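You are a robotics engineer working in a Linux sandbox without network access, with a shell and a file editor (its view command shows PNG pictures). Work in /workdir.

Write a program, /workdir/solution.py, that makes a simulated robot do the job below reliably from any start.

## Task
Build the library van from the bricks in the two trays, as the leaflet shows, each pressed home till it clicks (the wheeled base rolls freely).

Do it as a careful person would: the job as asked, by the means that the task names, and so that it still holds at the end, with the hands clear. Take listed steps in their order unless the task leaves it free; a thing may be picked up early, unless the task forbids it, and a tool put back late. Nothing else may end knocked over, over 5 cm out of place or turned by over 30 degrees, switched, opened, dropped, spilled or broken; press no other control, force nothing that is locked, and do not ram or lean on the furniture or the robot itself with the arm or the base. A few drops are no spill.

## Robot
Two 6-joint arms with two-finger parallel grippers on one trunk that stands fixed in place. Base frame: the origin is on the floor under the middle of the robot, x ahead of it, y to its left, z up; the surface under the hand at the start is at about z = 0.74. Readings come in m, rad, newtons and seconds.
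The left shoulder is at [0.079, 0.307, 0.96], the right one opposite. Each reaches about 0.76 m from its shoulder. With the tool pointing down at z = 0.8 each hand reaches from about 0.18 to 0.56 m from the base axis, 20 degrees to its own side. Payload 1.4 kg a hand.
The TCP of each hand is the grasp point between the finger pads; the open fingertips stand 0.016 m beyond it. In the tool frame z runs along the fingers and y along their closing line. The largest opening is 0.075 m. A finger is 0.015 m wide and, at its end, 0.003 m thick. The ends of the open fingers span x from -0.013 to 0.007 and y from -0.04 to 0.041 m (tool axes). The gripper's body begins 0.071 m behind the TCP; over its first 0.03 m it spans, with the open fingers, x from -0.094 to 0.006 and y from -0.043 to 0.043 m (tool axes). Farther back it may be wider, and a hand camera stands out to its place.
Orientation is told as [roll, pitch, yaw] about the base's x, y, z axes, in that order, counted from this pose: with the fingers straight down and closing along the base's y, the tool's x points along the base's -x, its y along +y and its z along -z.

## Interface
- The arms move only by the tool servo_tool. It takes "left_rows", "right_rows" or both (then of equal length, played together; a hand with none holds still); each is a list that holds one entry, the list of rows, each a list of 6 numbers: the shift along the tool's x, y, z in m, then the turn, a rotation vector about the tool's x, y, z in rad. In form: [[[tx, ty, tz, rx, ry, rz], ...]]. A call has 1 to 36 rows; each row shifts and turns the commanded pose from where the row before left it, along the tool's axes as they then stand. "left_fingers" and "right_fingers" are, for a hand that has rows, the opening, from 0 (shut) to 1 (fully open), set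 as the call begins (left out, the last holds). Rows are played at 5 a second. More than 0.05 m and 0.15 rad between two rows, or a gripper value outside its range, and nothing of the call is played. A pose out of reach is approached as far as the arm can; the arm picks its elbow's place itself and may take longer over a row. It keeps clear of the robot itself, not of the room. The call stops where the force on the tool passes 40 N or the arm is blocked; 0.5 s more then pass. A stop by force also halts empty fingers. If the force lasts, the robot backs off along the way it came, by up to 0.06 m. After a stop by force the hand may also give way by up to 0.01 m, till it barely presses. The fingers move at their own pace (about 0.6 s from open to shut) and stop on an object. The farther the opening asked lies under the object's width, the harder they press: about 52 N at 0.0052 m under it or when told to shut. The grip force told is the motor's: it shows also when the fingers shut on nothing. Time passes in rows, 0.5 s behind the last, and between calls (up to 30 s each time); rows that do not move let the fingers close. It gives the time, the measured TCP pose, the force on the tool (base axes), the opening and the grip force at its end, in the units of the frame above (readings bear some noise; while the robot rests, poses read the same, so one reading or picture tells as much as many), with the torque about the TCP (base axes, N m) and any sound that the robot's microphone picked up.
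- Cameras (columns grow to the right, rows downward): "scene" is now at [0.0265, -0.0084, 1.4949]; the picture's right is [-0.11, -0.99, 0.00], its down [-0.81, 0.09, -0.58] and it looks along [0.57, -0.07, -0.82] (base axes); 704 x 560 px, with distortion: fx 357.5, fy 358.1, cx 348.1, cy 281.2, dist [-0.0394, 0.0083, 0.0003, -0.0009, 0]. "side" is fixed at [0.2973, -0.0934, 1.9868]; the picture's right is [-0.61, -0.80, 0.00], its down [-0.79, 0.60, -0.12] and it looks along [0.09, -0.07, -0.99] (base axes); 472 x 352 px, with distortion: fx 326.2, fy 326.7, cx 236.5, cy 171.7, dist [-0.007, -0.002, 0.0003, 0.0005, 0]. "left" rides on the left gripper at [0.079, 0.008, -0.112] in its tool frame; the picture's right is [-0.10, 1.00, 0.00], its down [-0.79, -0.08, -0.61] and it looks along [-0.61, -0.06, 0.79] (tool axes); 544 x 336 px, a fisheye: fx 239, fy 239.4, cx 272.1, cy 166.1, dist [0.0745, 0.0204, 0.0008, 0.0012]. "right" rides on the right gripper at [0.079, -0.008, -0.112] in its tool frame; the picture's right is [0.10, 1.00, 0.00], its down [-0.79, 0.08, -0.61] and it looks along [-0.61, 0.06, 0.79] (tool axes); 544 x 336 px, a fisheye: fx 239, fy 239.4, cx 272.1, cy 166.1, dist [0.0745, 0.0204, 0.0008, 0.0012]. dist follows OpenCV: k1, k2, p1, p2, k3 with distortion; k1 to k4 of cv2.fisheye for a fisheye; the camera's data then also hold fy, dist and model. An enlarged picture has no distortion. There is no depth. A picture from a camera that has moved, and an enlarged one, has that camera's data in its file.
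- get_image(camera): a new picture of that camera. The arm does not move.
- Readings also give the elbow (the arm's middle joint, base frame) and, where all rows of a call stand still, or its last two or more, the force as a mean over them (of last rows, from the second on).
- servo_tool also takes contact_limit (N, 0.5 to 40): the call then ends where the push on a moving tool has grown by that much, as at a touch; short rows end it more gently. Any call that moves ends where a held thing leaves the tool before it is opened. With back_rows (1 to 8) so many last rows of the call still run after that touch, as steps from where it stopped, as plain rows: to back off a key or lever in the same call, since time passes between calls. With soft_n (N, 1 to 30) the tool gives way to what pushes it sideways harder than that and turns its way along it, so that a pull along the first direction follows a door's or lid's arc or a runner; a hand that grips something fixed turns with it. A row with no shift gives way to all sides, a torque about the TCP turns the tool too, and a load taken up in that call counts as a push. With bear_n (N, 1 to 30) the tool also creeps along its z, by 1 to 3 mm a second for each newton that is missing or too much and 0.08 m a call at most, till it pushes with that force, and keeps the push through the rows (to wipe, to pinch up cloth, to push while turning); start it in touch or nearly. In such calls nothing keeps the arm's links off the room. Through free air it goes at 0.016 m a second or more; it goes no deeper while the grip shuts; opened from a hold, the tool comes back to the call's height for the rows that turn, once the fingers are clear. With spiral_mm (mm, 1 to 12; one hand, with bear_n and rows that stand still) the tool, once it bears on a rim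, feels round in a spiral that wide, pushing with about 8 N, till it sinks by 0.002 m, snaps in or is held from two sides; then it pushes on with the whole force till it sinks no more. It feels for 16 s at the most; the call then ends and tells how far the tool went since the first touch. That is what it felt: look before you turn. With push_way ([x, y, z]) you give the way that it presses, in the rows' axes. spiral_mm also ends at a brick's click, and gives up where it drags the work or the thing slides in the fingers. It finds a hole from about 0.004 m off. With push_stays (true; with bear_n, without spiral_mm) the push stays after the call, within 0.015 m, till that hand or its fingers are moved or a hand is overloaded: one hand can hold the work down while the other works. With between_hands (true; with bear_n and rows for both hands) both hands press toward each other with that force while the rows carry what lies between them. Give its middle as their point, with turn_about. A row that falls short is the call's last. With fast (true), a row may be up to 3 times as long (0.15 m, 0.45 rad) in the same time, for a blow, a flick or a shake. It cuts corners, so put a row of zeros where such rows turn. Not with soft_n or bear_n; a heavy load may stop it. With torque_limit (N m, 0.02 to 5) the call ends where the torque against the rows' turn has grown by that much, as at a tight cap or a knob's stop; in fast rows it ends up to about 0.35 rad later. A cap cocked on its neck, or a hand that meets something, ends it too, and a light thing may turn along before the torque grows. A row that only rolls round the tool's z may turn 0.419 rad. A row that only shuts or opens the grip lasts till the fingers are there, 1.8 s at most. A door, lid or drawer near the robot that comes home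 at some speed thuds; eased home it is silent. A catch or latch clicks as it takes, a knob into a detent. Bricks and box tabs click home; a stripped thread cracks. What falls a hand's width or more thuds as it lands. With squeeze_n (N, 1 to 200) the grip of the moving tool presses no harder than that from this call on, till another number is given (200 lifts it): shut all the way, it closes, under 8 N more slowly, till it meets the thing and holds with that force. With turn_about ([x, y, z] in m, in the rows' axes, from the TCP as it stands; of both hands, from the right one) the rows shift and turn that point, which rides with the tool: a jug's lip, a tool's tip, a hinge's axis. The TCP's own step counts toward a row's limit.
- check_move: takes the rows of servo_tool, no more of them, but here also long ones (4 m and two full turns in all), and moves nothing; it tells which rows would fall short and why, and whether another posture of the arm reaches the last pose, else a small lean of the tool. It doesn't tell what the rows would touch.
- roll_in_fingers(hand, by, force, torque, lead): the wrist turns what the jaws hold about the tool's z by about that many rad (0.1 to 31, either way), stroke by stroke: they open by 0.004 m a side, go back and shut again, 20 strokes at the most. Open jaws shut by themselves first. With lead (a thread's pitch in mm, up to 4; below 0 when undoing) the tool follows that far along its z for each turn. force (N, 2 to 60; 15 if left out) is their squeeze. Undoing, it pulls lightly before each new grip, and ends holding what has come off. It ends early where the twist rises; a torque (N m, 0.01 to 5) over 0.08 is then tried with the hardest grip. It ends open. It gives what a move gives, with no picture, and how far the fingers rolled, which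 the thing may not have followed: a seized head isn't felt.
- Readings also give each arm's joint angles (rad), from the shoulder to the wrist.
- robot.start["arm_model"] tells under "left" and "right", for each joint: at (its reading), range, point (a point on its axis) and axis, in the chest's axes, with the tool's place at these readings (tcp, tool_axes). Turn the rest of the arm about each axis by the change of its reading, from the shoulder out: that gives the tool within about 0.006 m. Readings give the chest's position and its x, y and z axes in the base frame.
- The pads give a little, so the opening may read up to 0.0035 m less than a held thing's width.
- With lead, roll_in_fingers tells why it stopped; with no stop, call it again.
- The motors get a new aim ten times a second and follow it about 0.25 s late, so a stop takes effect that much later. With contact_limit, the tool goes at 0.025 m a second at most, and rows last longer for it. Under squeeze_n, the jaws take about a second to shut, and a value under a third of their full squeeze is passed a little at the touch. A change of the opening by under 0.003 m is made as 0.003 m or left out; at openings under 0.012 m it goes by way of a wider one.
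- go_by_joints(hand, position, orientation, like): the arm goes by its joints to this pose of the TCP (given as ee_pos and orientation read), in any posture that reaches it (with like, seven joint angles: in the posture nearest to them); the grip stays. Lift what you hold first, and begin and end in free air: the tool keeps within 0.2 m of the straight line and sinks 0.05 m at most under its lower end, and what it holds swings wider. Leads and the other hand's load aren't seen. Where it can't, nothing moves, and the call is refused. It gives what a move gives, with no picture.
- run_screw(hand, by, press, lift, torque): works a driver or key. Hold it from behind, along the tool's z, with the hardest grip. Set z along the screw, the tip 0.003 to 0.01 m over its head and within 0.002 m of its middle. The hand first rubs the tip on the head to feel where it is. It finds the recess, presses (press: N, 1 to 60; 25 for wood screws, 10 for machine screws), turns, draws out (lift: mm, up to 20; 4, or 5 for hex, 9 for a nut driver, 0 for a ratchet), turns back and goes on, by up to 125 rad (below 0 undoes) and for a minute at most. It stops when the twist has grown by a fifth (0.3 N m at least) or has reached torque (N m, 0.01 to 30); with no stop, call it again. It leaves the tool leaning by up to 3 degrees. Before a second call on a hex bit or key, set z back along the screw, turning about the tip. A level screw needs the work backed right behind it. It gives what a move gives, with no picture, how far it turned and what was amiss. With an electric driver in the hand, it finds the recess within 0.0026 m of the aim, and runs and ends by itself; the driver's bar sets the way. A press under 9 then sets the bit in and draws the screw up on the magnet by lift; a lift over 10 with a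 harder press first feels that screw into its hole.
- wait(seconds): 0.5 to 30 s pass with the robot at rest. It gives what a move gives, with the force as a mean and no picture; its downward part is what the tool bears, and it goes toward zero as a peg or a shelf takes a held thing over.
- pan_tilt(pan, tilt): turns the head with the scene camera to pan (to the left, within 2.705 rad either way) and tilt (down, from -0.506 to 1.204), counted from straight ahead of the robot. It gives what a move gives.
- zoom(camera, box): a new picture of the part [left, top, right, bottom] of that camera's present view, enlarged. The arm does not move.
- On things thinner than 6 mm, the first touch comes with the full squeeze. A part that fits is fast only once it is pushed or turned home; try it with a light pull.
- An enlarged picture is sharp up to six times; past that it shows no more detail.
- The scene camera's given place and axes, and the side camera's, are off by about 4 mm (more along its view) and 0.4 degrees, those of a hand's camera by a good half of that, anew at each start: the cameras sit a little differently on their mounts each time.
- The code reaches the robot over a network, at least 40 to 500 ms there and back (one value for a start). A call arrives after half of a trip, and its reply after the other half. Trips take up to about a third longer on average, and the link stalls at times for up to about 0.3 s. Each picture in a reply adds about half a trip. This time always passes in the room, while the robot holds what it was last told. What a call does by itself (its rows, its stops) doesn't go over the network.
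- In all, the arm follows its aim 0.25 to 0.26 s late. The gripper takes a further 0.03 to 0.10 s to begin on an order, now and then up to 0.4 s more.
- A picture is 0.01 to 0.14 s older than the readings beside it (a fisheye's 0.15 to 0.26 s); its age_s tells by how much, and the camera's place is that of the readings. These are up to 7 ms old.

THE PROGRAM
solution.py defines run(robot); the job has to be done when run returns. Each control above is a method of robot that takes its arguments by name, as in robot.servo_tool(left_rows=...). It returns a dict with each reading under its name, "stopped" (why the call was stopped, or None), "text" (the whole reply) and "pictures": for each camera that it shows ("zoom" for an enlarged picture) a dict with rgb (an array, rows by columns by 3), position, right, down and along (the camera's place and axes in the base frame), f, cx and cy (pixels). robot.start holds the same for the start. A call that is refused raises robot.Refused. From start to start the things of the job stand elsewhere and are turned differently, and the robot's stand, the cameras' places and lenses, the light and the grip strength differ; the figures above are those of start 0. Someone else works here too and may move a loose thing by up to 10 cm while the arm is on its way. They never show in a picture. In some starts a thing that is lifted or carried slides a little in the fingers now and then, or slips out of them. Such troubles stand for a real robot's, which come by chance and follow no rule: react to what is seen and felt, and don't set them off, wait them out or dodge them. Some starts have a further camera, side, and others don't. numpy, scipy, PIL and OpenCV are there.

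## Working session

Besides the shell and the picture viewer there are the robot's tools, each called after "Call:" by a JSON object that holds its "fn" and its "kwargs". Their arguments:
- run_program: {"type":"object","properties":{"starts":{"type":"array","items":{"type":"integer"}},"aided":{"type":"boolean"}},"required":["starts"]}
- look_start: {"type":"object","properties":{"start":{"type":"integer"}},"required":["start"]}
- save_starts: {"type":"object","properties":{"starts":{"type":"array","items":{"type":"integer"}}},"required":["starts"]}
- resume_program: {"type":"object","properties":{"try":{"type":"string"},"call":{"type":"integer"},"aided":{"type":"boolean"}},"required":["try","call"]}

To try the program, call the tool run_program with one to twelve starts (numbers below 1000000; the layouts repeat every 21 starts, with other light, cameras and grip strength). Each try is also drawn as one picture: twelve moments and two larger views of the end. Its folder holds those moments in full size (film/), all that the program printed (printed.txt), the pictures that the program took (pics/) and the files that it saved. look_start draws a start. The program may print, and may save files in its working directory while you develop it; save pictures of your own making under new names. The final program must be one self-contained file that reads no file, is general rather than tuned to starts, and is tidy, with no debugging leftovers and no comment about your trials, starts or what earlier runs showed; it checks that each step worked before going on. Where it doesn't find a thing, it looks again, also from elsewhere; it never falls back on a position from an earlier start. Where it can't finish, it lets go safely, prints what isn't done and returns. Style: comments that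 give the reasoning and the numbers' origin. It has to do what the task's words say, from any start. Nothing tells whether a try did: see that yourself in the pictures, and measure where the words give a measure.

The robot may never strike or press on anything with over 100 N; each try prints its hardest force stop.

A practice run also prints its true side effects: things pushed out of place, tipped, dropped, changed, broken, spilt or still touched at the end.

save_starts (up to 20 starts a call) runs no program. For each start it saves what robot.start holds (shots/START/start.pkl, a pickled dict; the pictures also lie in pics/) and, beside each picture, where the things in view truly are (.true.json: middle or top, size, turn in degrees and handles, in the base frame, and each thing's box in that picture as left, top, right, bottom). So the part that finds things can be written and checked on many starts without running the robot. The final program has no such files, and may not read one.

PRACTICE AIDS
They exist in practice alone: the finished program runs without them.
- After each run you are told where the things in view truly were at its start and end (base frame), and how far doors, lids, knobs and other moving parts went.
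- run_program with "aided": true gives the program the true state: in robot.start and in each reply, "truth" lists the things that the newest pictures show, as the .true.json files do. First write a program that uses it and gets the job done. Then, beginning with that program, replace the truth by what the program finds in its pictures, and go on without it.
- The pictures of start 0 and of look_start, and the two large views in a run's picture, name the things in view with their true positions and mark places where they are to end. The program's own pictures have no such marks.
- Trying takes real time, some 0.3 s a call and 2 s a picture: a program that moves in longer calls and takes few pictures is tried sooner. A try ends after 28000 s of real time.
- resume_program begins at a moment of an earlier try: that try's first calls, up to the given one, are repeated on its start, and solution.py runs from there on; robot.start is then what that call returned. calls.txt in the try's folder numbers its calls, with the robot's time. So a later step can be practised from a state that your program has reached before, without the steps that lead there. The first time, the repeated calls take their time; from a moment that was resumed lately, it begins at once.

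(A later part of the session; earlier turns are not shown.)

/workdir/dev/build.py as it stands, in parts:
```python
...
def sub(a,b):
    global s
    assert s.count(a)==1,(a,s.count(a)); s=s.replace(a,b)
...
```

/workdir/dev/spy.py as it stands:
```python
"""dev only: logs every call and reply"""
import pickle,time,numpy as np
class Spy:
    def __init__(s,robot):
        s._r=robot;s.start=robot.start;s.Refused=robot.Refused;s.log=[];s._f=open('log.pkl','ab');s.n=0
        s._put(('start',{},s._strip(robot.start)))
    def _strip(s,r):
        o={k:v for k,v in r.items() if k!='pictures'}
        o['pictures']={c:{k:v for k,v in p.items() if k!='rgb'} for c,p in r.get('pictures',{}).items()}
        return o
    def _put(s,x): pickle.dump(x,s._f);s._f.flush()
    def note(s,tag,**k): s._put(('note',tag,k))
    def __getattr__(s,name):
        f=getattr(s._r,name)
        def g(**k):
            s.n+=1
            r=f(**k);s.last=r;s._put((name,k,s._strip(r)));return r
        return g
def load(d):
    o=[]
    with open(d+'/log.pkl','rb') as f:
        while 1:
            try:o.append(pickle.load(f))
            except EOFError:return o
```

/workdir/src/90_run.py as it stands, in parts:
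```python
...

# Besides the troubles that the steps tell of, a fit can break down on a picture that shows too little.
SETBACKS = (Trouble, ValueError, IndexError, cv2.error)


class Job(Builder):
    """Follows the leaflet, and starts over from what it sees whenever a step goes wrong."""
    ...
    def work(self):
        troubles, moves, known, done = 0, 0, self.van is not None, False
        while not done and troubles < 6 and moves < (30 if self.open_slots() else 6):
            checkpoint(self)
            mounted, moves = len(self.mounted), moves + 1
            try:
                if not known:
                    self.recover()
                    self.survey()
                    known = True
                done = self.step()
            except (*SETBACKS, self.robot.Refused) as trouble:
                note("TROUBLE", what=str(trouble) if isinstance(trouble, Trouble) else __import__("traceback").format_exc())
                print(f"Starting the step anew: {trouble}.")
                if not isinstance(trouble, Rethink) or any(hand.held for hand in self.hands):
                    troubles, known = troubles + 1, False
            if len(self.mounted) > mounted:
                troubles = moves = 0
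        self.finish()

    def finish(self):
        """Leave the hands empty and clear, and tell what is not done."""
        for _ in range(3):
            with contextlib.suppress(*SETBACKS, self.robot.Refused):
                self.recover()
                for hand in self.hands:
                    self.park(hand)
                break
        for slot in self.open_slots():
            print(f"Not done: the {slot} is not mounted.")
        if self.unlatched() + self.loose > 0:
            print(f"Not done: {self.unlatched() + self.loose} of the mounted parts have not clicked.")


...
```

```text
truly, at the start (base frame, m): black wheeled base middle [0.456, 0.005, 0.758], turned -3.0 degrees; teal two-by-four brick middle [0.503, -0.228, 0.758], turned 6.0 degrees; teal two-by-four brick middle [0.581, -0.481, 0.752], turned -29.0 degrees; teal two-by-four brick middle [0.424, 0.101, 0.752], turned -8.0 degrees; teal two-by-four sloped brick middle [0.343, -0.093, 0.752], turned 106.0 degrees; red one-by-two brick middle [0.452, 0.208, 0.758], turned -121.0 degrees; yellow one-by-two brick middle [0.284, 0.349, 0.752], turned -91.0 degrees; blue one-by-two brick middle [0.343, 0.36, 0.758], turned 78.0 degrees; green one-by-two brick middle [0.263, -0.306, 0.752], turned -52.0 degrees; purple one-by-two brick middle [0.517, -0.118, 0.752], turned 53.0 degrees; orange one-by-two brick middle [0.283, 0.247, 0.752], turned -56.0 degrees; white one-by-two window frame middle [0.456, -0.519, 0.761], turned 107.0 degrees; white one-by-two window frame middle [0.566, -0.293, 0.767], turned 4.0 degrees; white one-by-four window frame middle [0.275, -0.221, 0.761], turned 159.0 degrees; white one-by-four window frame middle [0.323, 0.091, 0.761], turned -72.0 degrees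; teal two-by-four building plate middle [0.569, 0.391, 0.751], turned -53.0 degrees
truly, at the end (base frame, m): black wheeled base middle [0.357, 0.074, 0.758], turned -128.0 degrees; teal two-by-four brick middle [0.389, 0.089, 0.784], turned 52.0 degrees; teal two-by-four brick middle [0.581, -0.481, 0.752], turned -29.0 degrees; teal two-by-four brick middle [0.364, 0.109, 0.784], turned 52.0 degrees; teal two-by-four sloped brick middle [0.343, -0.093, 0.752], turned 106.0 degrees; red one-by-two brick middle [0.452, 0.208, 0.758], turned -121.0 degrees; yellow one-by-two brick middle [0.284, 0.349, 0.752], turned -91.0 degrees; blue one-by-two brick middle [0.343, 0.36, 0.758], turned 78.0 degrees; green one-by-two brick middle [0.263, -0.306, 0.752], turned -52.0 degrees; purple one-by-two brick middle [0.517, -0.118, 0.752], turned 53.0 degrees; orange one-by-two brick middle [0.283, 0.247, 0.752], turned -56.0 degrees; white one-by-two window frame middle [0.456, -0.519, 0.761], turned 107.0 degrees; white one-by-two window frame middle [0.566, -0.293, 0.767], turned 4.0 degrees; white one-by-four window frame middle [0.275, -0.221, 0.761], turned 159.0 degrees; white one-by-four window frame middle [0.428, 0.298, 0.767], turned -77.0 degrees; teal two-by-four building plate middle [0.569, 0.391, 0.751], turned -53.0 degrees
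Traceback (most recent call last):
  File "solution.py", line 8, in run
    try: Job(robot).work()
         ~~~~~~~~~~~~~~~^^
  File "/workdir/src/90_run.py", line 147, in work
    done = self.step()
  File "/workdir/src/90_run.py", line 134, in step
    self.advance(slot, self.parts_for(slot))
    ~~~~~~~~~~~~^^^^^^^^^^^^^^^^^^^^^^^^^^^^
  File "/workdir/src/80_mount.py", line 394, in advance
    return self.mount(slot)
           ~~~~~~~~~~^^^^^^
  File "/workdir/src/80_mount.py", line 372, in mount
    self.latch()
    ~~~~~~~~~~^^
  File "/workdir/src/80_mount.py", line 325, in latch
    self.press_on(self.mounted[index], *place)
    ~~~~~~~~~~~~~^^^^^^^^^^^^^^^^^^^^^^^^^^^^^
  File "/workdir/src/80_mount.py", line 288, in press_on
    self.travel(hand, hand.joints_for(van.frame @ tool @ clear), opening)
    ~~~~~~~~~~~^^^^^^^^^^^^^^^^^^^^^^^^^^^^^^^^^^^^^^^^^^^^^^^^^^^^^^^^^^
  File "/workdir/src/60_work.py", line 57, in travel
    openings = [hand.opening] + [fingers] * (fingers is not None and abs(fingers - hand.opening) > 5 * MM)
                                ~~~~~~~~~~^~~~~~~~~~~~~~~~~~~~~~~~~~~~~~~~~~~~~~~~~~~~~~~~~~~~~~~~~~~~~~~~
TypeError: can't multiply sequence by non-int of type 'numpy.bool'

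start 123: the program crashed; ended at 337 s after 155 calls; force stops 0; side effects: none; picture: runs/033_start123/film.png
truly, at the start (base frame, m): black wheeled base middle [0.504, 0.009, 0.758], turned -73.0 degrees; teal two-by-four brick middle [0.477, -0.391, 0.758], turned -175.0 degrees; teal two-by-four brick middle [0.373, -0.088, 0.752], turned -139.0 degrees; teal two-by-four brick middle [0.4, 0.046, 0.752], turned -68.0 degrees; teal two-by-four sloped brick middle [0.285, -0.014, 0.752], turned -99.0 degrees; red one-by-two brick middle [0.619, 0.04, 0.752], turned 91.0 degrees; yellow one-by-two brick middle [0.333, 0.365, 0.758], turned -56.0 degrees; blue one-by-two brick middle [0.377, 0.155, 0.752], turned -127.0 degrees; green one-by-two brick middle [0.555, -0.336, 0.758], turned -135.0 degrees; purple one-by-two brick middle [0.425, -0.264, 0.758], turned -150.0 degrees; orange one-by-two brick middle [0.368, 0.255, 0.758], turned 17.0 degrees; white one-by-two window frame middle [0.656, -0.01, 0.761], turned 64.0 degrees; white one-by-two window frame middle [0.548, -0.4, 0.767], turned 87.0 degrees; white one-by-four window frame middle [0.565, -0.207, 0.767], turned -6.0 degrees; white one-by-four window frame middle [0.379, -0.03, 0.761], turned -1.0 degrees; teal two-by-four building plate middle [0.646, 0.542, 0.745], turned 147.0 degrees
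truly, at the end (base frame, m): black wheeled base middle [0.362, 0.12, 0.758], turned -121.0 degrees; teal two-by-four brick middle [0.477, -0.391, 0.758], turned -175.0 degrees; teal two-by-four brick middle [0.36, 0.084, 0.784], turned -121.0 degrees; teal two-by-four brick middle [0.332, 0.101, 0.784], turned 59.0 degrees; teal two-by-four sloped brick middle [0.285, -0.014, 0.752], turned -99.0 degrees; red one-by-two brick middle [0.619, 0.04, 0.752], turned 91.0 degrees; yellow one-by-two brick middle [0.333, 0.365, 0.758], turned -56.0 degrees; blue one-by-two brick middle [0.387, 0.314, 0.758], turned -104.0 degrees; green one-by-two brick middle [0.555, -0.336, 0.758], turned -135.0 degrees; purple one-by-two brick middle [0.425, -0.264, 0.758], turned -150.0 degrees; orange one-by-two brick middle [0.368, 0.255, 0.758], turned 17.0 degrees; white one-by-two window frame middle [0.656, -0.01, 0.761], turned 64.0 degrees; white one-by-two window frame middle [0.548, -0.4, 0.767], turned 87.0 degrees; white one-by-four window frame middle [0.565, -0.207, 0.767], turned -6.0 degrees; white one-by-four window frame middle [0.379, -0.03, 0.761], turned -1.0 degrees; teal two-by-four building plate middle [0.646, 0.542, 0.745], turned 147.0 degrees
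Traceback (most recent call last):
  File "solution.py", line 8, in run
    try: Job(robot).work()
         ~~~~~~~~~~~~~~~^^
  File "/workdir/src/90_run.py", line 147, in work
    done = self.step()
  File "/workdir/src/90_run.py", line 134, in step
    self.advance(slot, self.parts_for(slot))
    ~~~~~~~~~~~~^^^^^^^^^^^^^^^^^^^^^^^^^^^^
  File "/workdir/src/80_mount.py", line 394, in advance
    return self.mount(slot)
           ~~~~~~~~~~^^^^^^
  File "/workdir/src/80_mount.py", line 372, in mount
    self.latch()
    ~~~~~~~~~~^^
  File "/workdir/src/80_mount.py", line 325, in latch
    self.press_on(self.mounted[index], *place)
    ~~~~~~~~~~~~~^^^^^^^^^^^^^^^^^^^^^^^^^^^^^
  File "/workdir/src/80_mount.py", line 288, in press_on
    self.travel(hand, hand.joints_for(van.frame @ tool @ clear), opening)
    ~~~~~~~~~~~^^^^^^^^^^^^^^^^^^^^^^^^^^^^^^^^^^^^^^^^^^^^^^^^^^^^^^^^^^
  File "/workdir/src/60_work.py", line 57, in travel
    openings = [hand.opening] + [fingers] * (fingers is not None and abs(fingers - hand.opening) > 5 * MM)
                                ~~~~~~~~~~^~~~~~~~~~~~~~~~~~~~~~~~~~~~~~~~~~~~~~~~~~~~~~~~~~~~~~~~~~~~~~~~
TypeError: can't multiply sequence by non-int of type 'numpy.bool'

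start 124: the program crashed; ended at 656 s after 349 calls; force stops 0; side effects: none; picture: runs/033_start124/film.png
truly, at the start (base frame, m): black wheeled base middle [0.55, -0.121, 0.758], turned -151.0 degrees; teal two-by-four brick middle [0.445, -0.599, 0.752], turned -154.0 degrees; teal two-by-four brick middle [0.363, -0.159, 0.752], turned -97.0 degrees; teal two-by-four brick middle [0.643, 0.401, 0.752], turned 25.0 degrees; teal two-by-four sloped brick middle [0.496, -0.387, 0.758], turned -163.0 degrees; red one-by-two brick middle [0.28, -0.001, 0.752], turned 160.0 degrees; yellow one-by-two brick middle [0.431, 0.157, 0.758], turned -107.0 degrees; blue one-by-two brick middle [0.574, 0.287, 0.758], turned 58.0 degrees; green one-by-two brick middle [0.571, -0.401, 0.758], turned -67.0 degrees; purple one-by-two brick middle [0.572, -0.334, 0.758], turned -126.0 degrees; orange one-by-two brick middle [0.433, 0.088, 0.758], turned -8.0 degrees; white one-by-two window frame middle [0.334, -0.523, 0.767], turned 171.0 degrees; white one-by-two window frame middle [0.407, -0.414, 0.767], turned 136.0 degrees; white one-by-four window frame middle [0.454, -0.23, 0.761], turned 24.0 degrees; white one-by-four window frame middle [0.294, -0.203, 0.761], turned 56.0 degrees; teal two-by-four building plate middle [0.556, 0.184, 0.751], turned 122.0 degrees
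truly, at the end (base frame, m): black wheeled base middle [0.387, -0.177, 0.758], turned -67.0 degrees; teal two-by-four brick middle [0.414, -0.2, 0.784], turned -67.0 degrees; teal two-by-four brick middle [0.385, -0.213, 0.784], turned 113.0 degrees; teal two-by-four brick middle [0.381, -0.162, 0.784], turned 23.0 degrees; teal two-by-four sloped brick middle [0.369, -0.133, 0.784], turned 113.0 degrees; red one-by-two brick middle [0.28, -0.001, 0.752], turned 160.0 degrees; yellow one-by-two brick middle [0.431, 0.157, 0.758], turned -107.0 degrees; blue one-by-two brick middle [0.574, 0.287, 0.758], turned 58.0 degrees; green one-by-two brick middle [0.571, -0.401, 0.758], turned -67.0 degrees; purple one-by-two brick middle [0.572, -0.334, 0.758], turned -126.0 degrees; orange one-by-two brick middle [0.433, 0.088, 0.758], turned -8.0 degrees; white one-by-two window frame middle [0.334, -0.523, 0.767], turned 171.0 degrees; white one-by-two window frame middle [0.407, -0.414, 0.767], turned 136.0 degrees; white one-by-four window frame middle [0.439, -0.312, 0.767], turned 165.0 degrees; white one-by-four window frame middle [0.294, -0.203, 0.761], turned 56.0 degrees; teal two-by-four building plate middle [0.556, 0.184, 0.751], turned 122.0 degrees
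Traceback (most recent call last):
  File "solution.py", line 8, in run
    try: Job(robot).work()
         ~~~~~~~~~~~~~~~^^
  File "/workdir/src/90_run.py", line 147, in work
    done = self.step()
  File "/workdir/src/90_run.py", line 134, in step
    self.advance(slot, self.parts_for(slot))
    ~~~~~~~~~~~~^^^^^^^^^^^^^^^^^^^^^^^^^^^^
  File "/workdir/src/80_mount.py", line 394, in advance
    return self.mount(slot)
           ~~~~~~~~~~^^^^^^
  File "/workdir/src/80_mount.py", line 372, in mount
    self.latch()
    ~~~~~~~~~~^^
  File "/workdir/src/80_mount.py", line 325, in latch
    self.press_on(self.mounted[index], *place)
    ~~~~~~~~~~~~~^^^^^^^^^^^^^^^^^^^^^^^^^^^^^
  File "/workdir/src/80_mount.py", line 288, in press_on
    self.travel(hand, hand.joints_for(van.frame @ tool @ clear), opening)
    ~~~~~~~~~~~^^^^^^^^^^^^^^^^^^^^^^^^^^^^^^^^^^^^^^^^^^^^^^^^^^^^^^^^^^
  File "/workdir/src/60_work.py", line 57, in travel
    openings = [hand.opening] + [fingers] * (fingers is not None and abs(fingers - hand.opening) > 5 * MM)
                                ~~~~~~~~~~^~~~~~~~~~~~~~~~~~~~~~~~~~~~~~~~~~~~~~~~~~~~~~~~~~~~~~~~~~~~~~~~
TypeError: can't multiply sequence by non-int of type 'numpy.bool'
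```

```bash
cd /workdir && cat > dev/e30.py <<'EOF'
from ed import *
sub('60_work.py','''        openings = [hand.opening] + [fingers] * (fingers is not None and abs(fingers - hand.opening) > 5 * MM)
''','''        openings = {round(opening, 3) for opening in (hand.opening, fingers) if opening is not None}
''')
sub('90_run.py','''# Besides the troubles that the steps tell of, a fit can break down on a picture that shows too little.
SETBACKS = (Trouble, ValueError, IndexError, cv2.error)


''','',
'''            except (*SETBACKS, self.robot.Refused) as trouble:
''','''            except Exception as trouble:    # also a refused call, or a fit that breaks down on a poor picture
''',
'contextlib.suppress(*SETBACKS, self.robot.Refused)','contextlib.suppress(Exception)')
EOF
cd dev && python e30.py && cd .. && sed -i "/part.score = fit.score/d" dev/build.py && python dev/build.py /tmp/sol.py; ls runs/033_start108/ck; grep -h " fingers " runs/033_*/notes.txt | awk '{printf "%s ", $4}'; grep -h TROUBLE runs/033_*/notes.txt | cut -c1-150
```

```text
/tmp/sol.py 2629 lines
0000.pkl
0030.pkl
0049.pkl
0086.pkl
score=0.443 score=0.364 score=0.431 score=0.371 score=0.429 score=0.41 score=0.427 score=0.405 score=0.411 score=0.359 score=0.417 score=0.416 score=0.414 score=0.408 score=0.444 score=0.415 score=0.43 score=0.415 score=0.437 score=0.398 score=0.436 score=0.343 score=0.437 score=0.425 67 TROUBLE what=the teal brick 2x4 is not where it was
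```

```bash
cd /workdir && ls && ls dev && ls runs 2>/dev/null | tail -30; cat dev/go.py; wc -l src/*.py
```

```text
dev
pics
runs
shots
solution.py
src
start0
__pycache__
a10.py
a11.py
a12.py
a13.py
a2.py
a3.py
a4.py
a5.py
a6.py
a7.py
a8.py
a9.py
b3.png
b5.png
bias.py
build.py
c1.pkl
c1.py
c2.py
c3.pkl
c3.py
c4.py
c5.py
c6.py
c7.py
dry.py
e1.py
e10.py
e11.py
e12.py
e13.py
e14.py
e15.py
e16.py
e17.py
e18.py
e19.py
e2.py
e20.py
e21.py
e22.py
e23.py
e24.py
e25.py
e26.py
e27.py
e28.py
e29.py
e3.py
e30.py
e4.py
e5.py
e6.py
e7.py
e8.py
e9.py
ed.py
f1.py
f2.py
fingers.pkl
go.py
gox.py
h.py
header.txt
j1.py
j2.py
j3.py
k1.py
kin0.py
lib.py
m1.png
m2.png
m3.py
m4.py
m5.py
mont.py
n.sh
p1.py
plot.py
pr.py
q1.py
r9.py
s1.py
s2.py
s3.py
slides.py
spy.py
src_v1
src_v2
src_v3
src_v4
src_v5
src_v6
surveys
t1.py
t10.py
t11.py
t12.py
t2.py
t3.py
t4.py
t5.py
t6.py
t7.py
t8.py
t9.py
util.py
v1.py
v2.py
v3.py
v4.py
v5.py
v6.py
w1.py
w2.py
w3.py
w4.py
w5.py
w6.py
w7.py
x1.py
031_start68
031_start69
031_start71
031_start73
031_start75
031_start77
032_start101
032_start102
032_start103
032_start84
032_start89
032_start90
032_start91
032_start93
032_start94
032_start96
032_start97
032_start99
033_start106
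033_start107
033_start108
033_start109
033_start113
033_start115
033_start116
033_start119
033_start121
033_start122
033_start123
033_start124
import sys
# usage: go.py stop_after [try call start]
stop=sys.argv[1]
body="Job(robot)" if len(sys.argv)<3 else f"restore(robot,'/workdir/runs/{sys.argv[2]}/ck/{int(sys.argv[3]):04d}.pkl',{sys.argv[2].split('start')[1]})"
open('/workdir/solution.py','w').write(f'''import os;os.environ["OMP_NUM_THREADS"]=os.environ["OPENBLAS_NUM_THREADS"]="1"
import sys; sys.path.insert(0,'/workdir/dev')
from lib import *
from spy import Spy
def run(robot):
    cv2.setNumThreads(1)
    robot=Spy(robot);SPY[0]=robot;STOP_AFTER[0]={stop}
    try: {body}.work()
    except Enough: pass
''')
    98 src/10_math.py
   292 src/20_shapes.py
    34 src/25_gripper.py
   231 src/30_vision.py
   377 src/35_survey.py
   224 src/40_arm.py
   168 src/45_hand.py
   136 src/50_plan.py
   258 src/60_work.py
   272 src/70_fetch.py
   394 src/80_mount.py
   168 src/90_run.py
  2652 total
```

```bash
cd /workdir && cat src/80_mount.py
```

```text
# ---------------------------------------------------------------------------
# Mounting
# ---------------------------------------------------------------------------

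HOVER = 4 * MM          # over the studs' tops, while the part is lined up
TOUCH = 3.8 * MM        # a part's height over its seat where it meets the studs
CATCH = 0.4 * MM        # how far off a part may be and still find the studs
CLUTCH = 3.0            # N that it takes for each stud
HARDEST = 33.0          # N; at 40 the arm stops by itself


class Aim:
    """Where to set a part, given that the pictures may be a little off and where it has missed.

    An outline reads a hair too small, so a part seems farther from the camera
    than it is: too low, and off along the view, which is the tool's x. Parts that sit on
    their studs read 1 mm off that way if they are one stud long, and 0.3 mm if four.
    """

    ERRORS = np.array(list(itertools.product(np.arange(-2.4, 2.41, 0.1) * MM, repeat=2)))

    def __init__(self, kind, view):
        self.view, self.misses = view, []
        self.drift = np.zeros(2)    # how far beyond the foreseen spot the part tends to land
        studs = 2 * SHAPES[kind].high[:2].max() / PITCH
        self.update((0.25 + 0.7 / studs ** 2) * MM)

    def catches(self, spots):
        distance = np.linalg.norm(spots[..., None, :] - self.ERRORS, axis=-1)
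        return 1 / (1 + np.exp(np.minimum((distance - CATCH) / (0.07 * MM), 50)))

    def update(self, bias):
        along, across = self.ERRORS @ self.view + bias, self.ERRORS @ (self.view[1], -self.view[0])
        self.weights = (1 + ((along / (0.27 * MM)) ** 2 + (across / (0.15 * MM)) ** 2) / 4) ** -3
        for spot in self.misses:
            self.weights *= 1 - 0.85 * self.catches(spot)
        chances = [self.catches(spot) @ self.weights for spot in self.ERRORS]
        self.spot, self.best = self.ERRORS[np.argmax(chances)], max(chances)

    def promise(self, spot):
        """The chance at this spot as a share of the best chance."""
        return self.catches(spot) @ self.weights / self.best

    def missed(self, spot, place):
        """Take in that a part which was bound for that spot is seen to stand on its studs at this place.

        It is then 4.05 mm up, so the height that it reads tells how far off it is seen.
        """
        beyond = np.clip(place[:2] - spot, -0.4 * MM, 0.4 * MM)
        self.misses.append(spot + beyond)
        self.drift += 0.6 * beyond
        self.update(np.clip(0.35 * MM + 0.55 * (4.05 * MM - place[2]), 0, 1.25 * MM))

    def met_neighbour(self, spot):
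        """A part that touches its neighbour is just past its place."""
        self.update(SIDE_GAP - spot @ self.view)


class Builder(Porter):
    """Sets the parts on the van."""

    def __init__(self, robot):
        super().__init__(robot)
        self.checked = 0    # how many parts were on the van when the sounds were last counted off
        self.loose = 0      # parts that have popped and have not clicked again, though they were pressed

    def room_to_mount(self, slot, tool, width):
        """Room for the gripper, with the tool at this pose in the slot's frame."""
        tool = self.van.frame @ slot.frame @ tool
        if self.builder.slack(tool) < 0.08:
            return -1.0
        obstacles = Obstacles(self.van.shape.solids.moved(self.van.frame))
        # A held part reads up to 2 mm low, and tips that open against studs pry the van apart.
        # Beside a plate the tips are level with its seat; it is enough that it gets halfway there.
        lowest = 2 * MM if slot.kind.startswith("plate") else -2 * MM
        return min(obstacles.room(tool @ shift(z=-back), opening)
                   for back in (lowest, 0.015) for opening in (width, min(FULL_OPENING, width + 6 * MM)))

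    def grips_to_mount(self, slot):
        """The grips with which a part can go into its slot."""
        grips = []
        for grip in upright_grips(slot.kind):
            room = self.room_to_mount(slot, grip.tool, grip.width)
            if room > 1.2 * MM:
                cost = grip.cost + max(0, 4 - room / MM)
                grips += [Grip(symmetry @ grip.tool, grip.width, cost) for symmetry in symmetries(slot.kind)]
        return sorted(grips, key=lambda grip: grip.cost)

    def hold_will_do(self, slot, hold):
        """Whether the part can go in as it is held."""
        room = self.room_to_mount(slot, inverse(hold), self.builder.opening + MM)
        return room > 0.5 * MM and -hold[2, 2] > math.cos(8 * DEG)

    def merit(self, slot, hold):
        """Room counts first, up to 4 mm; then the joints' slack."""
        room = self.room_to_mount(slot, inverse(hold), self.builder.opening + MM)
        return min(room / MM, 4) + self.builder.slack(self.van.frame @ slot.frame @ inverse(hold))

    def free_side(self, slot):
        """The way (slot's axes) that leads away from the part's neighbours; nil if it has none."""
        neighbours = self.van.shape.bodies.moved(inverse(slot.frame))
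        points = box_points(SHAPES[slot.kind].box.hulls[0], 4 * MM)
        points = points[points[:, 2] > 2 * MM]
        ways = np.array([(x, y, 0) for x in (-1, 0, 1) for y in (-1, 0, 1)])
        blocked = np.array([neighbours.distance(points + 1.5 * MM * way).min() < 0 for way in ways])
        return unit(-ways[blocked].sum(0))

    def measure(self, slot):
        """The held part's pose in its slot's frame, from one picture that shows both."""
        hand, van, shape = self.builder, self.van, SHAPES[slot.kind]
        around = apply(van.frame @ slot.frame, box_corners((-0.03, -0.03, 0), (0.03, 0.03, 0)))
        picture = hand.look(np.vstack([apply(hand.tool @ hand.hold, shape.corners), around]), 4 * MM)
        fingers = hand.finger_screens()
        screens = fingers + van.shape.bodies.moved(shift(z=-2 * MM) @ van.frame)
        part = refine(picture, shape, hand.tool @ hand.hold, [0.002] * 3 + [0.008] * 3, 1.2 * MM, screens)
        if part.score < 0.7 * hand.hold_score:      # it may have slid in the fingers
            part = max(part, self.fit_held(hand, picture, screens), key=lambda fit: fit.score)
        screens = fingers + shape.solids.moved(part.frame)
        level = flat(*van.frame[:3, 3], yaw_of(van.frame))
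        spread = [0.004] * 3 + [0.008, 0.008, 0.03]
        # A stud's inner rim can be taken for its outer one, and a press bends the arm by
        # some millimetres, so the fit starts from several places.
        guesses = [van.frame] + [part.frame @ shift(z=-height) @ inverse(slot.frame) for height in (0, TOUCH)]
        guesses += [match for _, match in search(
            picture, van.shape, [shift(z=z * MM) @ van.frame for z in (-1.5, 0, 1.5)], 6 * MM, screens, 0.6 * MM)]
        fit = max((refine(picture, van.shape, guess, spread, 1.5 * MM, screens, level) for guess in guesses),
                  key=lambda fit: fit.score)
        fit = refine(picture, van.shape, fit.frame, spread, 0.8 * MM, screens, level)
        seen = inverse(fit.frame @ slot.frame) @ part.frame
        note("measure", seen=seen, scores=np.array([part.score, fit.score]), van=inverse(van.frame) @ fit.frame,
             force=hand.force, picture=picture, shapes=[(shape, part.frame), (van.shape, fit.frame)],
             screens=[fingers, screens], keep=(slot.kind, len(self.mounted), slot.frame, hand.tool, hand.opening))
        if part.score < 0.18 or fit.score < 0.12:
            raise Trouble(f"the {hand.held} or the van is not where it was")
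        hand.hold, hand.hold_score = inverse(hand.tool) @ part.frame, part.score
        van.frame, van.seen_as = fit.frame, None
        return seen

    def rates(self, slot, joints):
        """How each joint shifts and turns the held part, in the slot's axes."""
        hand, axes = self.builder, (self.van.frame @ slot.frame)[:3, :3]
        rates = hand.link.jacobian(hand.true_joints(joints), hand.hold[:3, 3])
        return np.vstack([axes.T @ rates[:3], axes.T @ rates[3:]])

    def come_down(self, slot, away):
        """Bring the part to just over its slot, with the wrist drawn back from the neighbours.

        Gives the ways in which the wrist's joints are to come on from there.
        """
        hand, van = self.builder, self.van
        lean = spin(*np.cross((0, 0, 1), away) * 0.3 * DEG)     # its top must not meet a neighbour first
        height = van.shape.high[2] - slot.frame[2, 3] + 9 * MM
        for attempt in range(4):
            landing = hand.joints_for(van.frame @ slot.frame @ shift(z=TOUCH) @ lean @ inverse(hand.hold))
            rates, ways = self.rates(slot, landing), np.zeros(6)
            ways[WRIST] = np.where(away @ rates[:3, WRIST] > 0, -1, 1)
            goal = landing - ways * RUN_UP
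            goal[SHOULDER] += (HOVER + STUD_HEIGHT - TOUCH) / rates[2, SHOULDER]
            low = hand.tool_at(goal)
            high = shift(z=max(height - HOVER - STUD_HEIGHT, 0.012)) @ low
            if attempt and np.linalg.norm((hand.tool - high)[:2, 3]) < (1 + 0.5 * attempt) * MM:
                break
            hand.poise(high, low)
            self.measure(slot)
        hand.glide(shift(z=low[2, 3] - hand.tool[2, 3]) @ hand.tool, step=0.005)
        return ways

    def line_up(self, slot, ways, aim, away):
        """Shift the part with the wrist until the shoulder alone would set it on its studs.

        The wrist's joints are the finest, as they are nearest. Each stops up to half
        a millimetre off by chance, so those that are off go back and come again.
        Gives the spot where it will land and its height, or None if it has to come down anew.
        """
        hand, gaps = self.builder, []
        lever = np.linalg.norm(SHAPES[slot.kind].high[:2] - PITCH / 2 + SIDE_GAP)    # of its farthest studs
        for attempt in range(25):
            seen, rates = twist_of(self.measure(slot)), self.rates(slot, hand.joints)
            drop = rates[:, SHOULDER] / rates[2, SHOULDER]
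            landing, rates = seen - drop * (seen[2] - TOUCH), rates - np.outer(drop, rates[2])
            landing[:2] += aim.drift
            # If it comes no nearer to a neighbour on the camera's side, it is pushing the van along.
            gaps = gaps[-2:] + [(aim.spot - landing[:2]) @ aim.view]
            if away[:2] @ aim.view < -0.5 and len(gaps) == 3 and min(gaps) > 0.4 * MM > np.ptp(gaps):
                note("NEIGHBOUR", gaps=np.array(gaps) * 1e3)
                aim.met_neighbour(landing[:2])
            miss, askew = landing - np.r_[aim.spot, 0, 0, 0, 0], abs(landing[5]) * lever > (0.16 + 0.005 * attempt) * MM
            note("  land at", at=pose_of(landing), promise=float(aim.promise(landing[:2])))
            if not askew and aim.promise(landing[:2]) > 0.85 - 0.015 * attempt:
                return landing[:2], seen[2]
            moving, wanted = (WRIST, [0, 1, 5]) if askew else (WRIST[:2], [0, 1])
            change = np.zeros(6)
            change[moving] = -np.linalg.solve(rates[np.ix_(wanted, moving)], miss[wanted])
            if (np.linalg.norm((landing + rates @ change)[3:5]) > 1.5 * DEG
                    or not 1.2 * MM < seen[2] - STUD_HEIGHT < 3 * HOVER):
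                return None
            shifts = np.abs(change) * np.linalg.norm(rates[:2], axis=0)
            again = (ways != 0) if askew else shifts >= min(0.15 * MM, shifts.max())
            hand.settle(hand.joints + change, ways * again)
        return None

    def sink(self, slot, height):
        """Set the held part down and press. Gives the place where it stays if it misses its studs, else None.

        A part that has found them yields to about 2.4 mm over its seat and then
        drops; one that has missed them stays at about 4 mm. Small parts can read
        up to 2 mm low, so only the drop counts while there is force to spare.
        """
        hand, least = self.builder, CLUTCH * len(studs_under(slot)) + 3
        hand.touch(hand.hold[:3, 3], height - 3 * MM)
        for force in hand.presses(hand.hold[:3, 3], sorted({min(least * more, HARDEST) for more in (1, 1.5, 2.2)})):
            place = self.place_of(slot)
            if not 1.2 * MM < place[2] < 3.3 * MM or self.unlatched() < 0:
                break
        hand.relax()
        # The arm has sprung back, so the van's place is read anew, which also gives a second opinion.
        down = self.place_of(slot)[2] < 3.3 * MM and place[2] < (2.8 if force == HARDEST else 1.5) * MM
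        clicked = self.unlatched() + self.loose < 0     # and that can have been no other part
        return None if down or clicked else place

    def place_of(self, slot):
        """Of a part on its slot. One that can't be made out counts as down, as lifting it might lift the van."""
        try:
            return self.measure(slot)[:3, 3]
        except Trouble:
            return np.zeros(3)

    def lift_off(self, slot):
        """Raise a part that seems to have missed its studs; False if it is on them after all."""
        hand = self.builder
        lift = np.eye(6)[SHOULDER] * (HOVER + MM) / self.rates(slot, hand.joints)[2, SHOULDER]
        hand.follow(joint_path(hand.joints, hand.joints + lift))
        if self.place_of(slot)[2] > TOUCH - MM:
            return True
        note("STUCK")
        hand.touch(hand.hold[:3, 3], HOVER + MM)
        hand.relax()
        return False

    def pressing_places(self, slot):
        """How the fingertips can press on a part's free studs: the tool's pose in the van's frame,
        the opening, and the tool's point that pushes.

        First over the middle of the studs that hold the part, then toward their corners.
        A push behind the rear axle would tip the van up and shoot it forward. There one
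        tip pushes, and the other waits a millimetre over the studs three rows ahead.
        """
        hand, van, high, places = self.builder, self.van, SHAPES[slot.kind].high, []
        obstacles = Obstacles(van.shape.solids)
        studs = apply(inverse(slot.frame), van.shape.studs) + (0, 0, STUD_HEIGHT)
        studs = studs[np.abs(studs[:, 2] - high[2]) < MM]
        own = studs[(np.abs(studs) < high + MM).all(1)]
        middles = sorted({tuple(((a + b) / 2).round(4)) for a in own for b in own})
        stances = np.array([(-0.5, 0.5), (0, 0), (0, 3), (-3, 0)]) * PITCH      # of the two tips
        for middle, yaw, stance in itertools.product(middles, range(0, 360, 90), stances):
            axes, aside = pose(pointing(yaw * DEG), middle), stance.mean()
            # A tip lies across one stud, or bridges the gap between two.
            tips = [apply(inverse(axes), studs)[:, :2] - (0, y) for y in stance]
            tips = [near[(np.abs(near) < (9 * MM, MM)).all(1), 0] for near in tips]
            between_axles = np.abs(apply(slot.frame @ axes, [(0, y, 0) for y in stance])[:, 0]) < AXLE - 5 * MM
            if not between_axles.any() or not all(len(near) and abs(near.mean()) < MM for near in tips):
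                continue
            tool = slot.frame @ axes @ spin(x=-1.2 * DEG * np.sign(aside)) @ shift(y=aside, z=-FINGERTIP)
            opening = max(0, np.ptp(stance) - FINGER[0, 1])
            if hand.slack(van.frame @ tool) > 0.08 and obstacles.room(tool @ shift(z=-3 * MM), opening, 0) > 2 * MM:
                roll = abs(hand.joints_for(van.frame @ tool)[5] - hand.joints[5])
                places.append((np.array(middle[:2]), (roll + (opening == 0)) * MM + abs(aside),
                               tool, opening, (0, -aside, FINGERTIP)))
        holding = studs_under(slot)[:, :2]
        targets = [holding.mean(0)] + [0.4 * holding.mean(0) + 0.6 * holding[(holding @ way).argmax()]
                                       for way in ((1, 0.9), (-1, -0.9), (1, -0.9), (-1, 0.9))]
        chosen = [np.argmin([np.linalg.norm(middle - target) + cost for middle, cost, *_ in places])
                  for target in targets if places]
        return [places[index][2:] for index in dict.fromkeys(chosen)]

    def unlatched(self):
        """How many clicks are still to come."""
        return len(self.mounted) - self.checked + self.sounds.count("pop") - self.sounds.count("click")

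    def press_on(self, slot, tool, opening, point):
        """Press with the fingertips, harder and harder until nothing is left unlatched."""
        hand, van = self.builder, self.van
        note("FINISH", slot=str(slot), at=inverse(slot.frame) @ tool, opening=opening)
        hover = van.shape.high[2] + 9 * MM + FINGERTIP - tool[2, 3]     # sideways only over all that is built
        clear = shift(z=-hover - 0.013)
        self.travel(hand, hand.joints_for(van.frame @ tool @ clear), opening)
        for attempt in range(7):
            self.locate(hand, van, 6 * MM)
            miss = (inverse(van.frame @ tool) @ hand.tool)[:3, 3]
            note("  over", miss=miss * 1e3)
            if attempt and np.abs(miss[:2]).max() < (1.2 + 0.4 * attempt) * MM:
                break
            hand.poise(van.frame @ tool @ shift(z=-hover), van.frame @ tool)
        else:
            raise Trouble(f"the fingertips do not get over the {slot}")
        hand.glide(van.frame @ tool, step=0.004, free=False)
        hand.touch(point, 0)
        # Behind the axle the wrist also has to keep the van from rolling out from under it.
        hardest = HARDEST if abs(apply(tool, point)[0]) < AXLE - 5 * MM else 24
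        least = min(CLUTCH * len(studs_under(slot)) + 3, hardest - 4)
        for force in hand.presses(point, (least, (least + hardest) / 2, hardest)):
            in_the_air = hand.force[2] < 0.5 * force - 4 and not hand.stopped
            if self.unlatched() <= 0 or in_the_air:
                break
        hand.relax()
        hand.glide((van.frame @ tool if in_the_air else hand.tool) @ clear)
        van.seen_as = None
        if in_the_air:
            raise Trouble(f"the fingertips did not bear on the {slot}")

    def latch(self):
        """Press on the parts that may be unlatched, the newest first, until each has clicked.

        A part that is held is mostly a little tilted and goes down without
        latching. Under the fingertips it is free to lie flat. After a pop any part
        may be the loose one. But two parts that latch at once sound as one click,
        so once a click has followed, two presses that bring no other clear a part.
        """
        for attempt, index in itertools.product(range(5), reversed(range(len(self.mounted)))):
            suspect = index >= self.checked or "pop" in (self.sounds if attempt < 2 else self.sounds[-1:])
            if suspect and self.unlatched() > 0:
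                for place in self.pressing_places(self.mounted[index])[attempt:attempt + 1]:
                    self.press_on(self.mounted[index], *place)
        note("LATCHED", left=self.unlatched())
        if self.checked < len(self.mounted) and "click" not in self.sounds:
            # The newest part has not clicked at all, so it only lies there and has to go on anew.
            slot = self.mounted.pop()
            self.parts.append(Part(slot.colour, slot.kind, self.van.frame @ slot.frame @ shift(z=TOUCH)))
            self.van.shape = SHAPES["base"]
            for slot in self.mounted:
                self.van.shape = self.van.shape.joined(SHAPES[slot.kind], slot.frame)
        if self.unlatched() < 0 or self.sounds[-1:] == ["pop"]:
            self.loose = max(0, self.loose + self.unlatched())
        self.checked = len(self.mounted)
        self.sounds.clear()

    def mount(self, slot):
        hand, van, part = self.builder, self.van, self.builder.held
        note("MOUNT", slot=str(slot))
        above = van.frame @ slot.frame @ shift(z=van.shape.high[2] - slot.frame[2, 3] + 0.025)
        self.travel(hand, hand.joints_for(above @ inverse(hand.hold)))
        self.check_hold(hand)
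        self.locate(hand, van, 0.012)
        away, aim, ways = self.free_side(slot), Aim(slot.kind, unit(hand.hold[0, :2])), None
        for _ in range(14):
            if ways is None:
                if not self.hold_will_do(slot, hand.hold):
                    raise Trouble(f"the {part} has slid too far in the fingers")
                ways = self.come_down(slot, away)
            lined_up = self.line_up(slot, ways, aim, away)
            if lined_up is None:
                hand.glide(shift(z=van.shape.high[2] - slot.frame[2, 3] + 3 * MM) @ hand.tool)
                ways = None
            else:
                spot, height = lined_up
                place = self.sink(slot, height)
                if place is None or not self.lift_off(slot):
                    break
                note("MISSED", spot=spot * 1e3)
                aim.missed(spot, place)
            self.locate(hand, van, 6 * MM)      # it may have rolled
        else:
            raise Trouble(f"the {part} does not find its studs")
        note("SEATED", spot=spot * 1e3, view=hand.hold[0, :2])
        self.parts.remove(part)
        self.mounted.append(slot)
        van.shape = van.shape.joined(part.shape, slot.frame)
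        self.let_go(hand, hand.opening + 8 * MM)
        self.locate(hand, van, 8 * MM)
        self.latch()

    def advance(self, slot, parts):
        """One move toward having the slot filled with one of these parts."""
        hand, grips = self.builder, self.grips_to_mount(slot)
        if not grips:
            raise Trouble(f"the place of the {slot} is out of reach")
        for part in parts:
            if part.rest:
                return self.turn_over(part)
        ways = [(*way, part) for part in parts
                for way in itertools.islice(self.ways_to_take(part, [hand], grips, self.obstacles(part)), 4)]
        if not ways:
            part = min(parts, key=lambda part: self.nearest_hand(part).link.reach(part.middle))
            return self.bring(part, lambda obstacles: self.places_for_builder(part, grips, obstacles), grips)
        _, _, grip, part = min(ways, key=lambda way: way[0])
        self.pick(hand, part, grip)
        # The part's frame is turned to suit the slot, as far as that leaves the part as it is.
        holds = [hold for hold in hand.hold @ symmetries(slot.kind) if self.hold_will_do(slot, hold)]
        if not holds:
            return self.set_aside(hand, grips)
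        hand.hold = max(holds, key=lambda hold: self.merit(slot, hold))
        return self.mount(slot)
```

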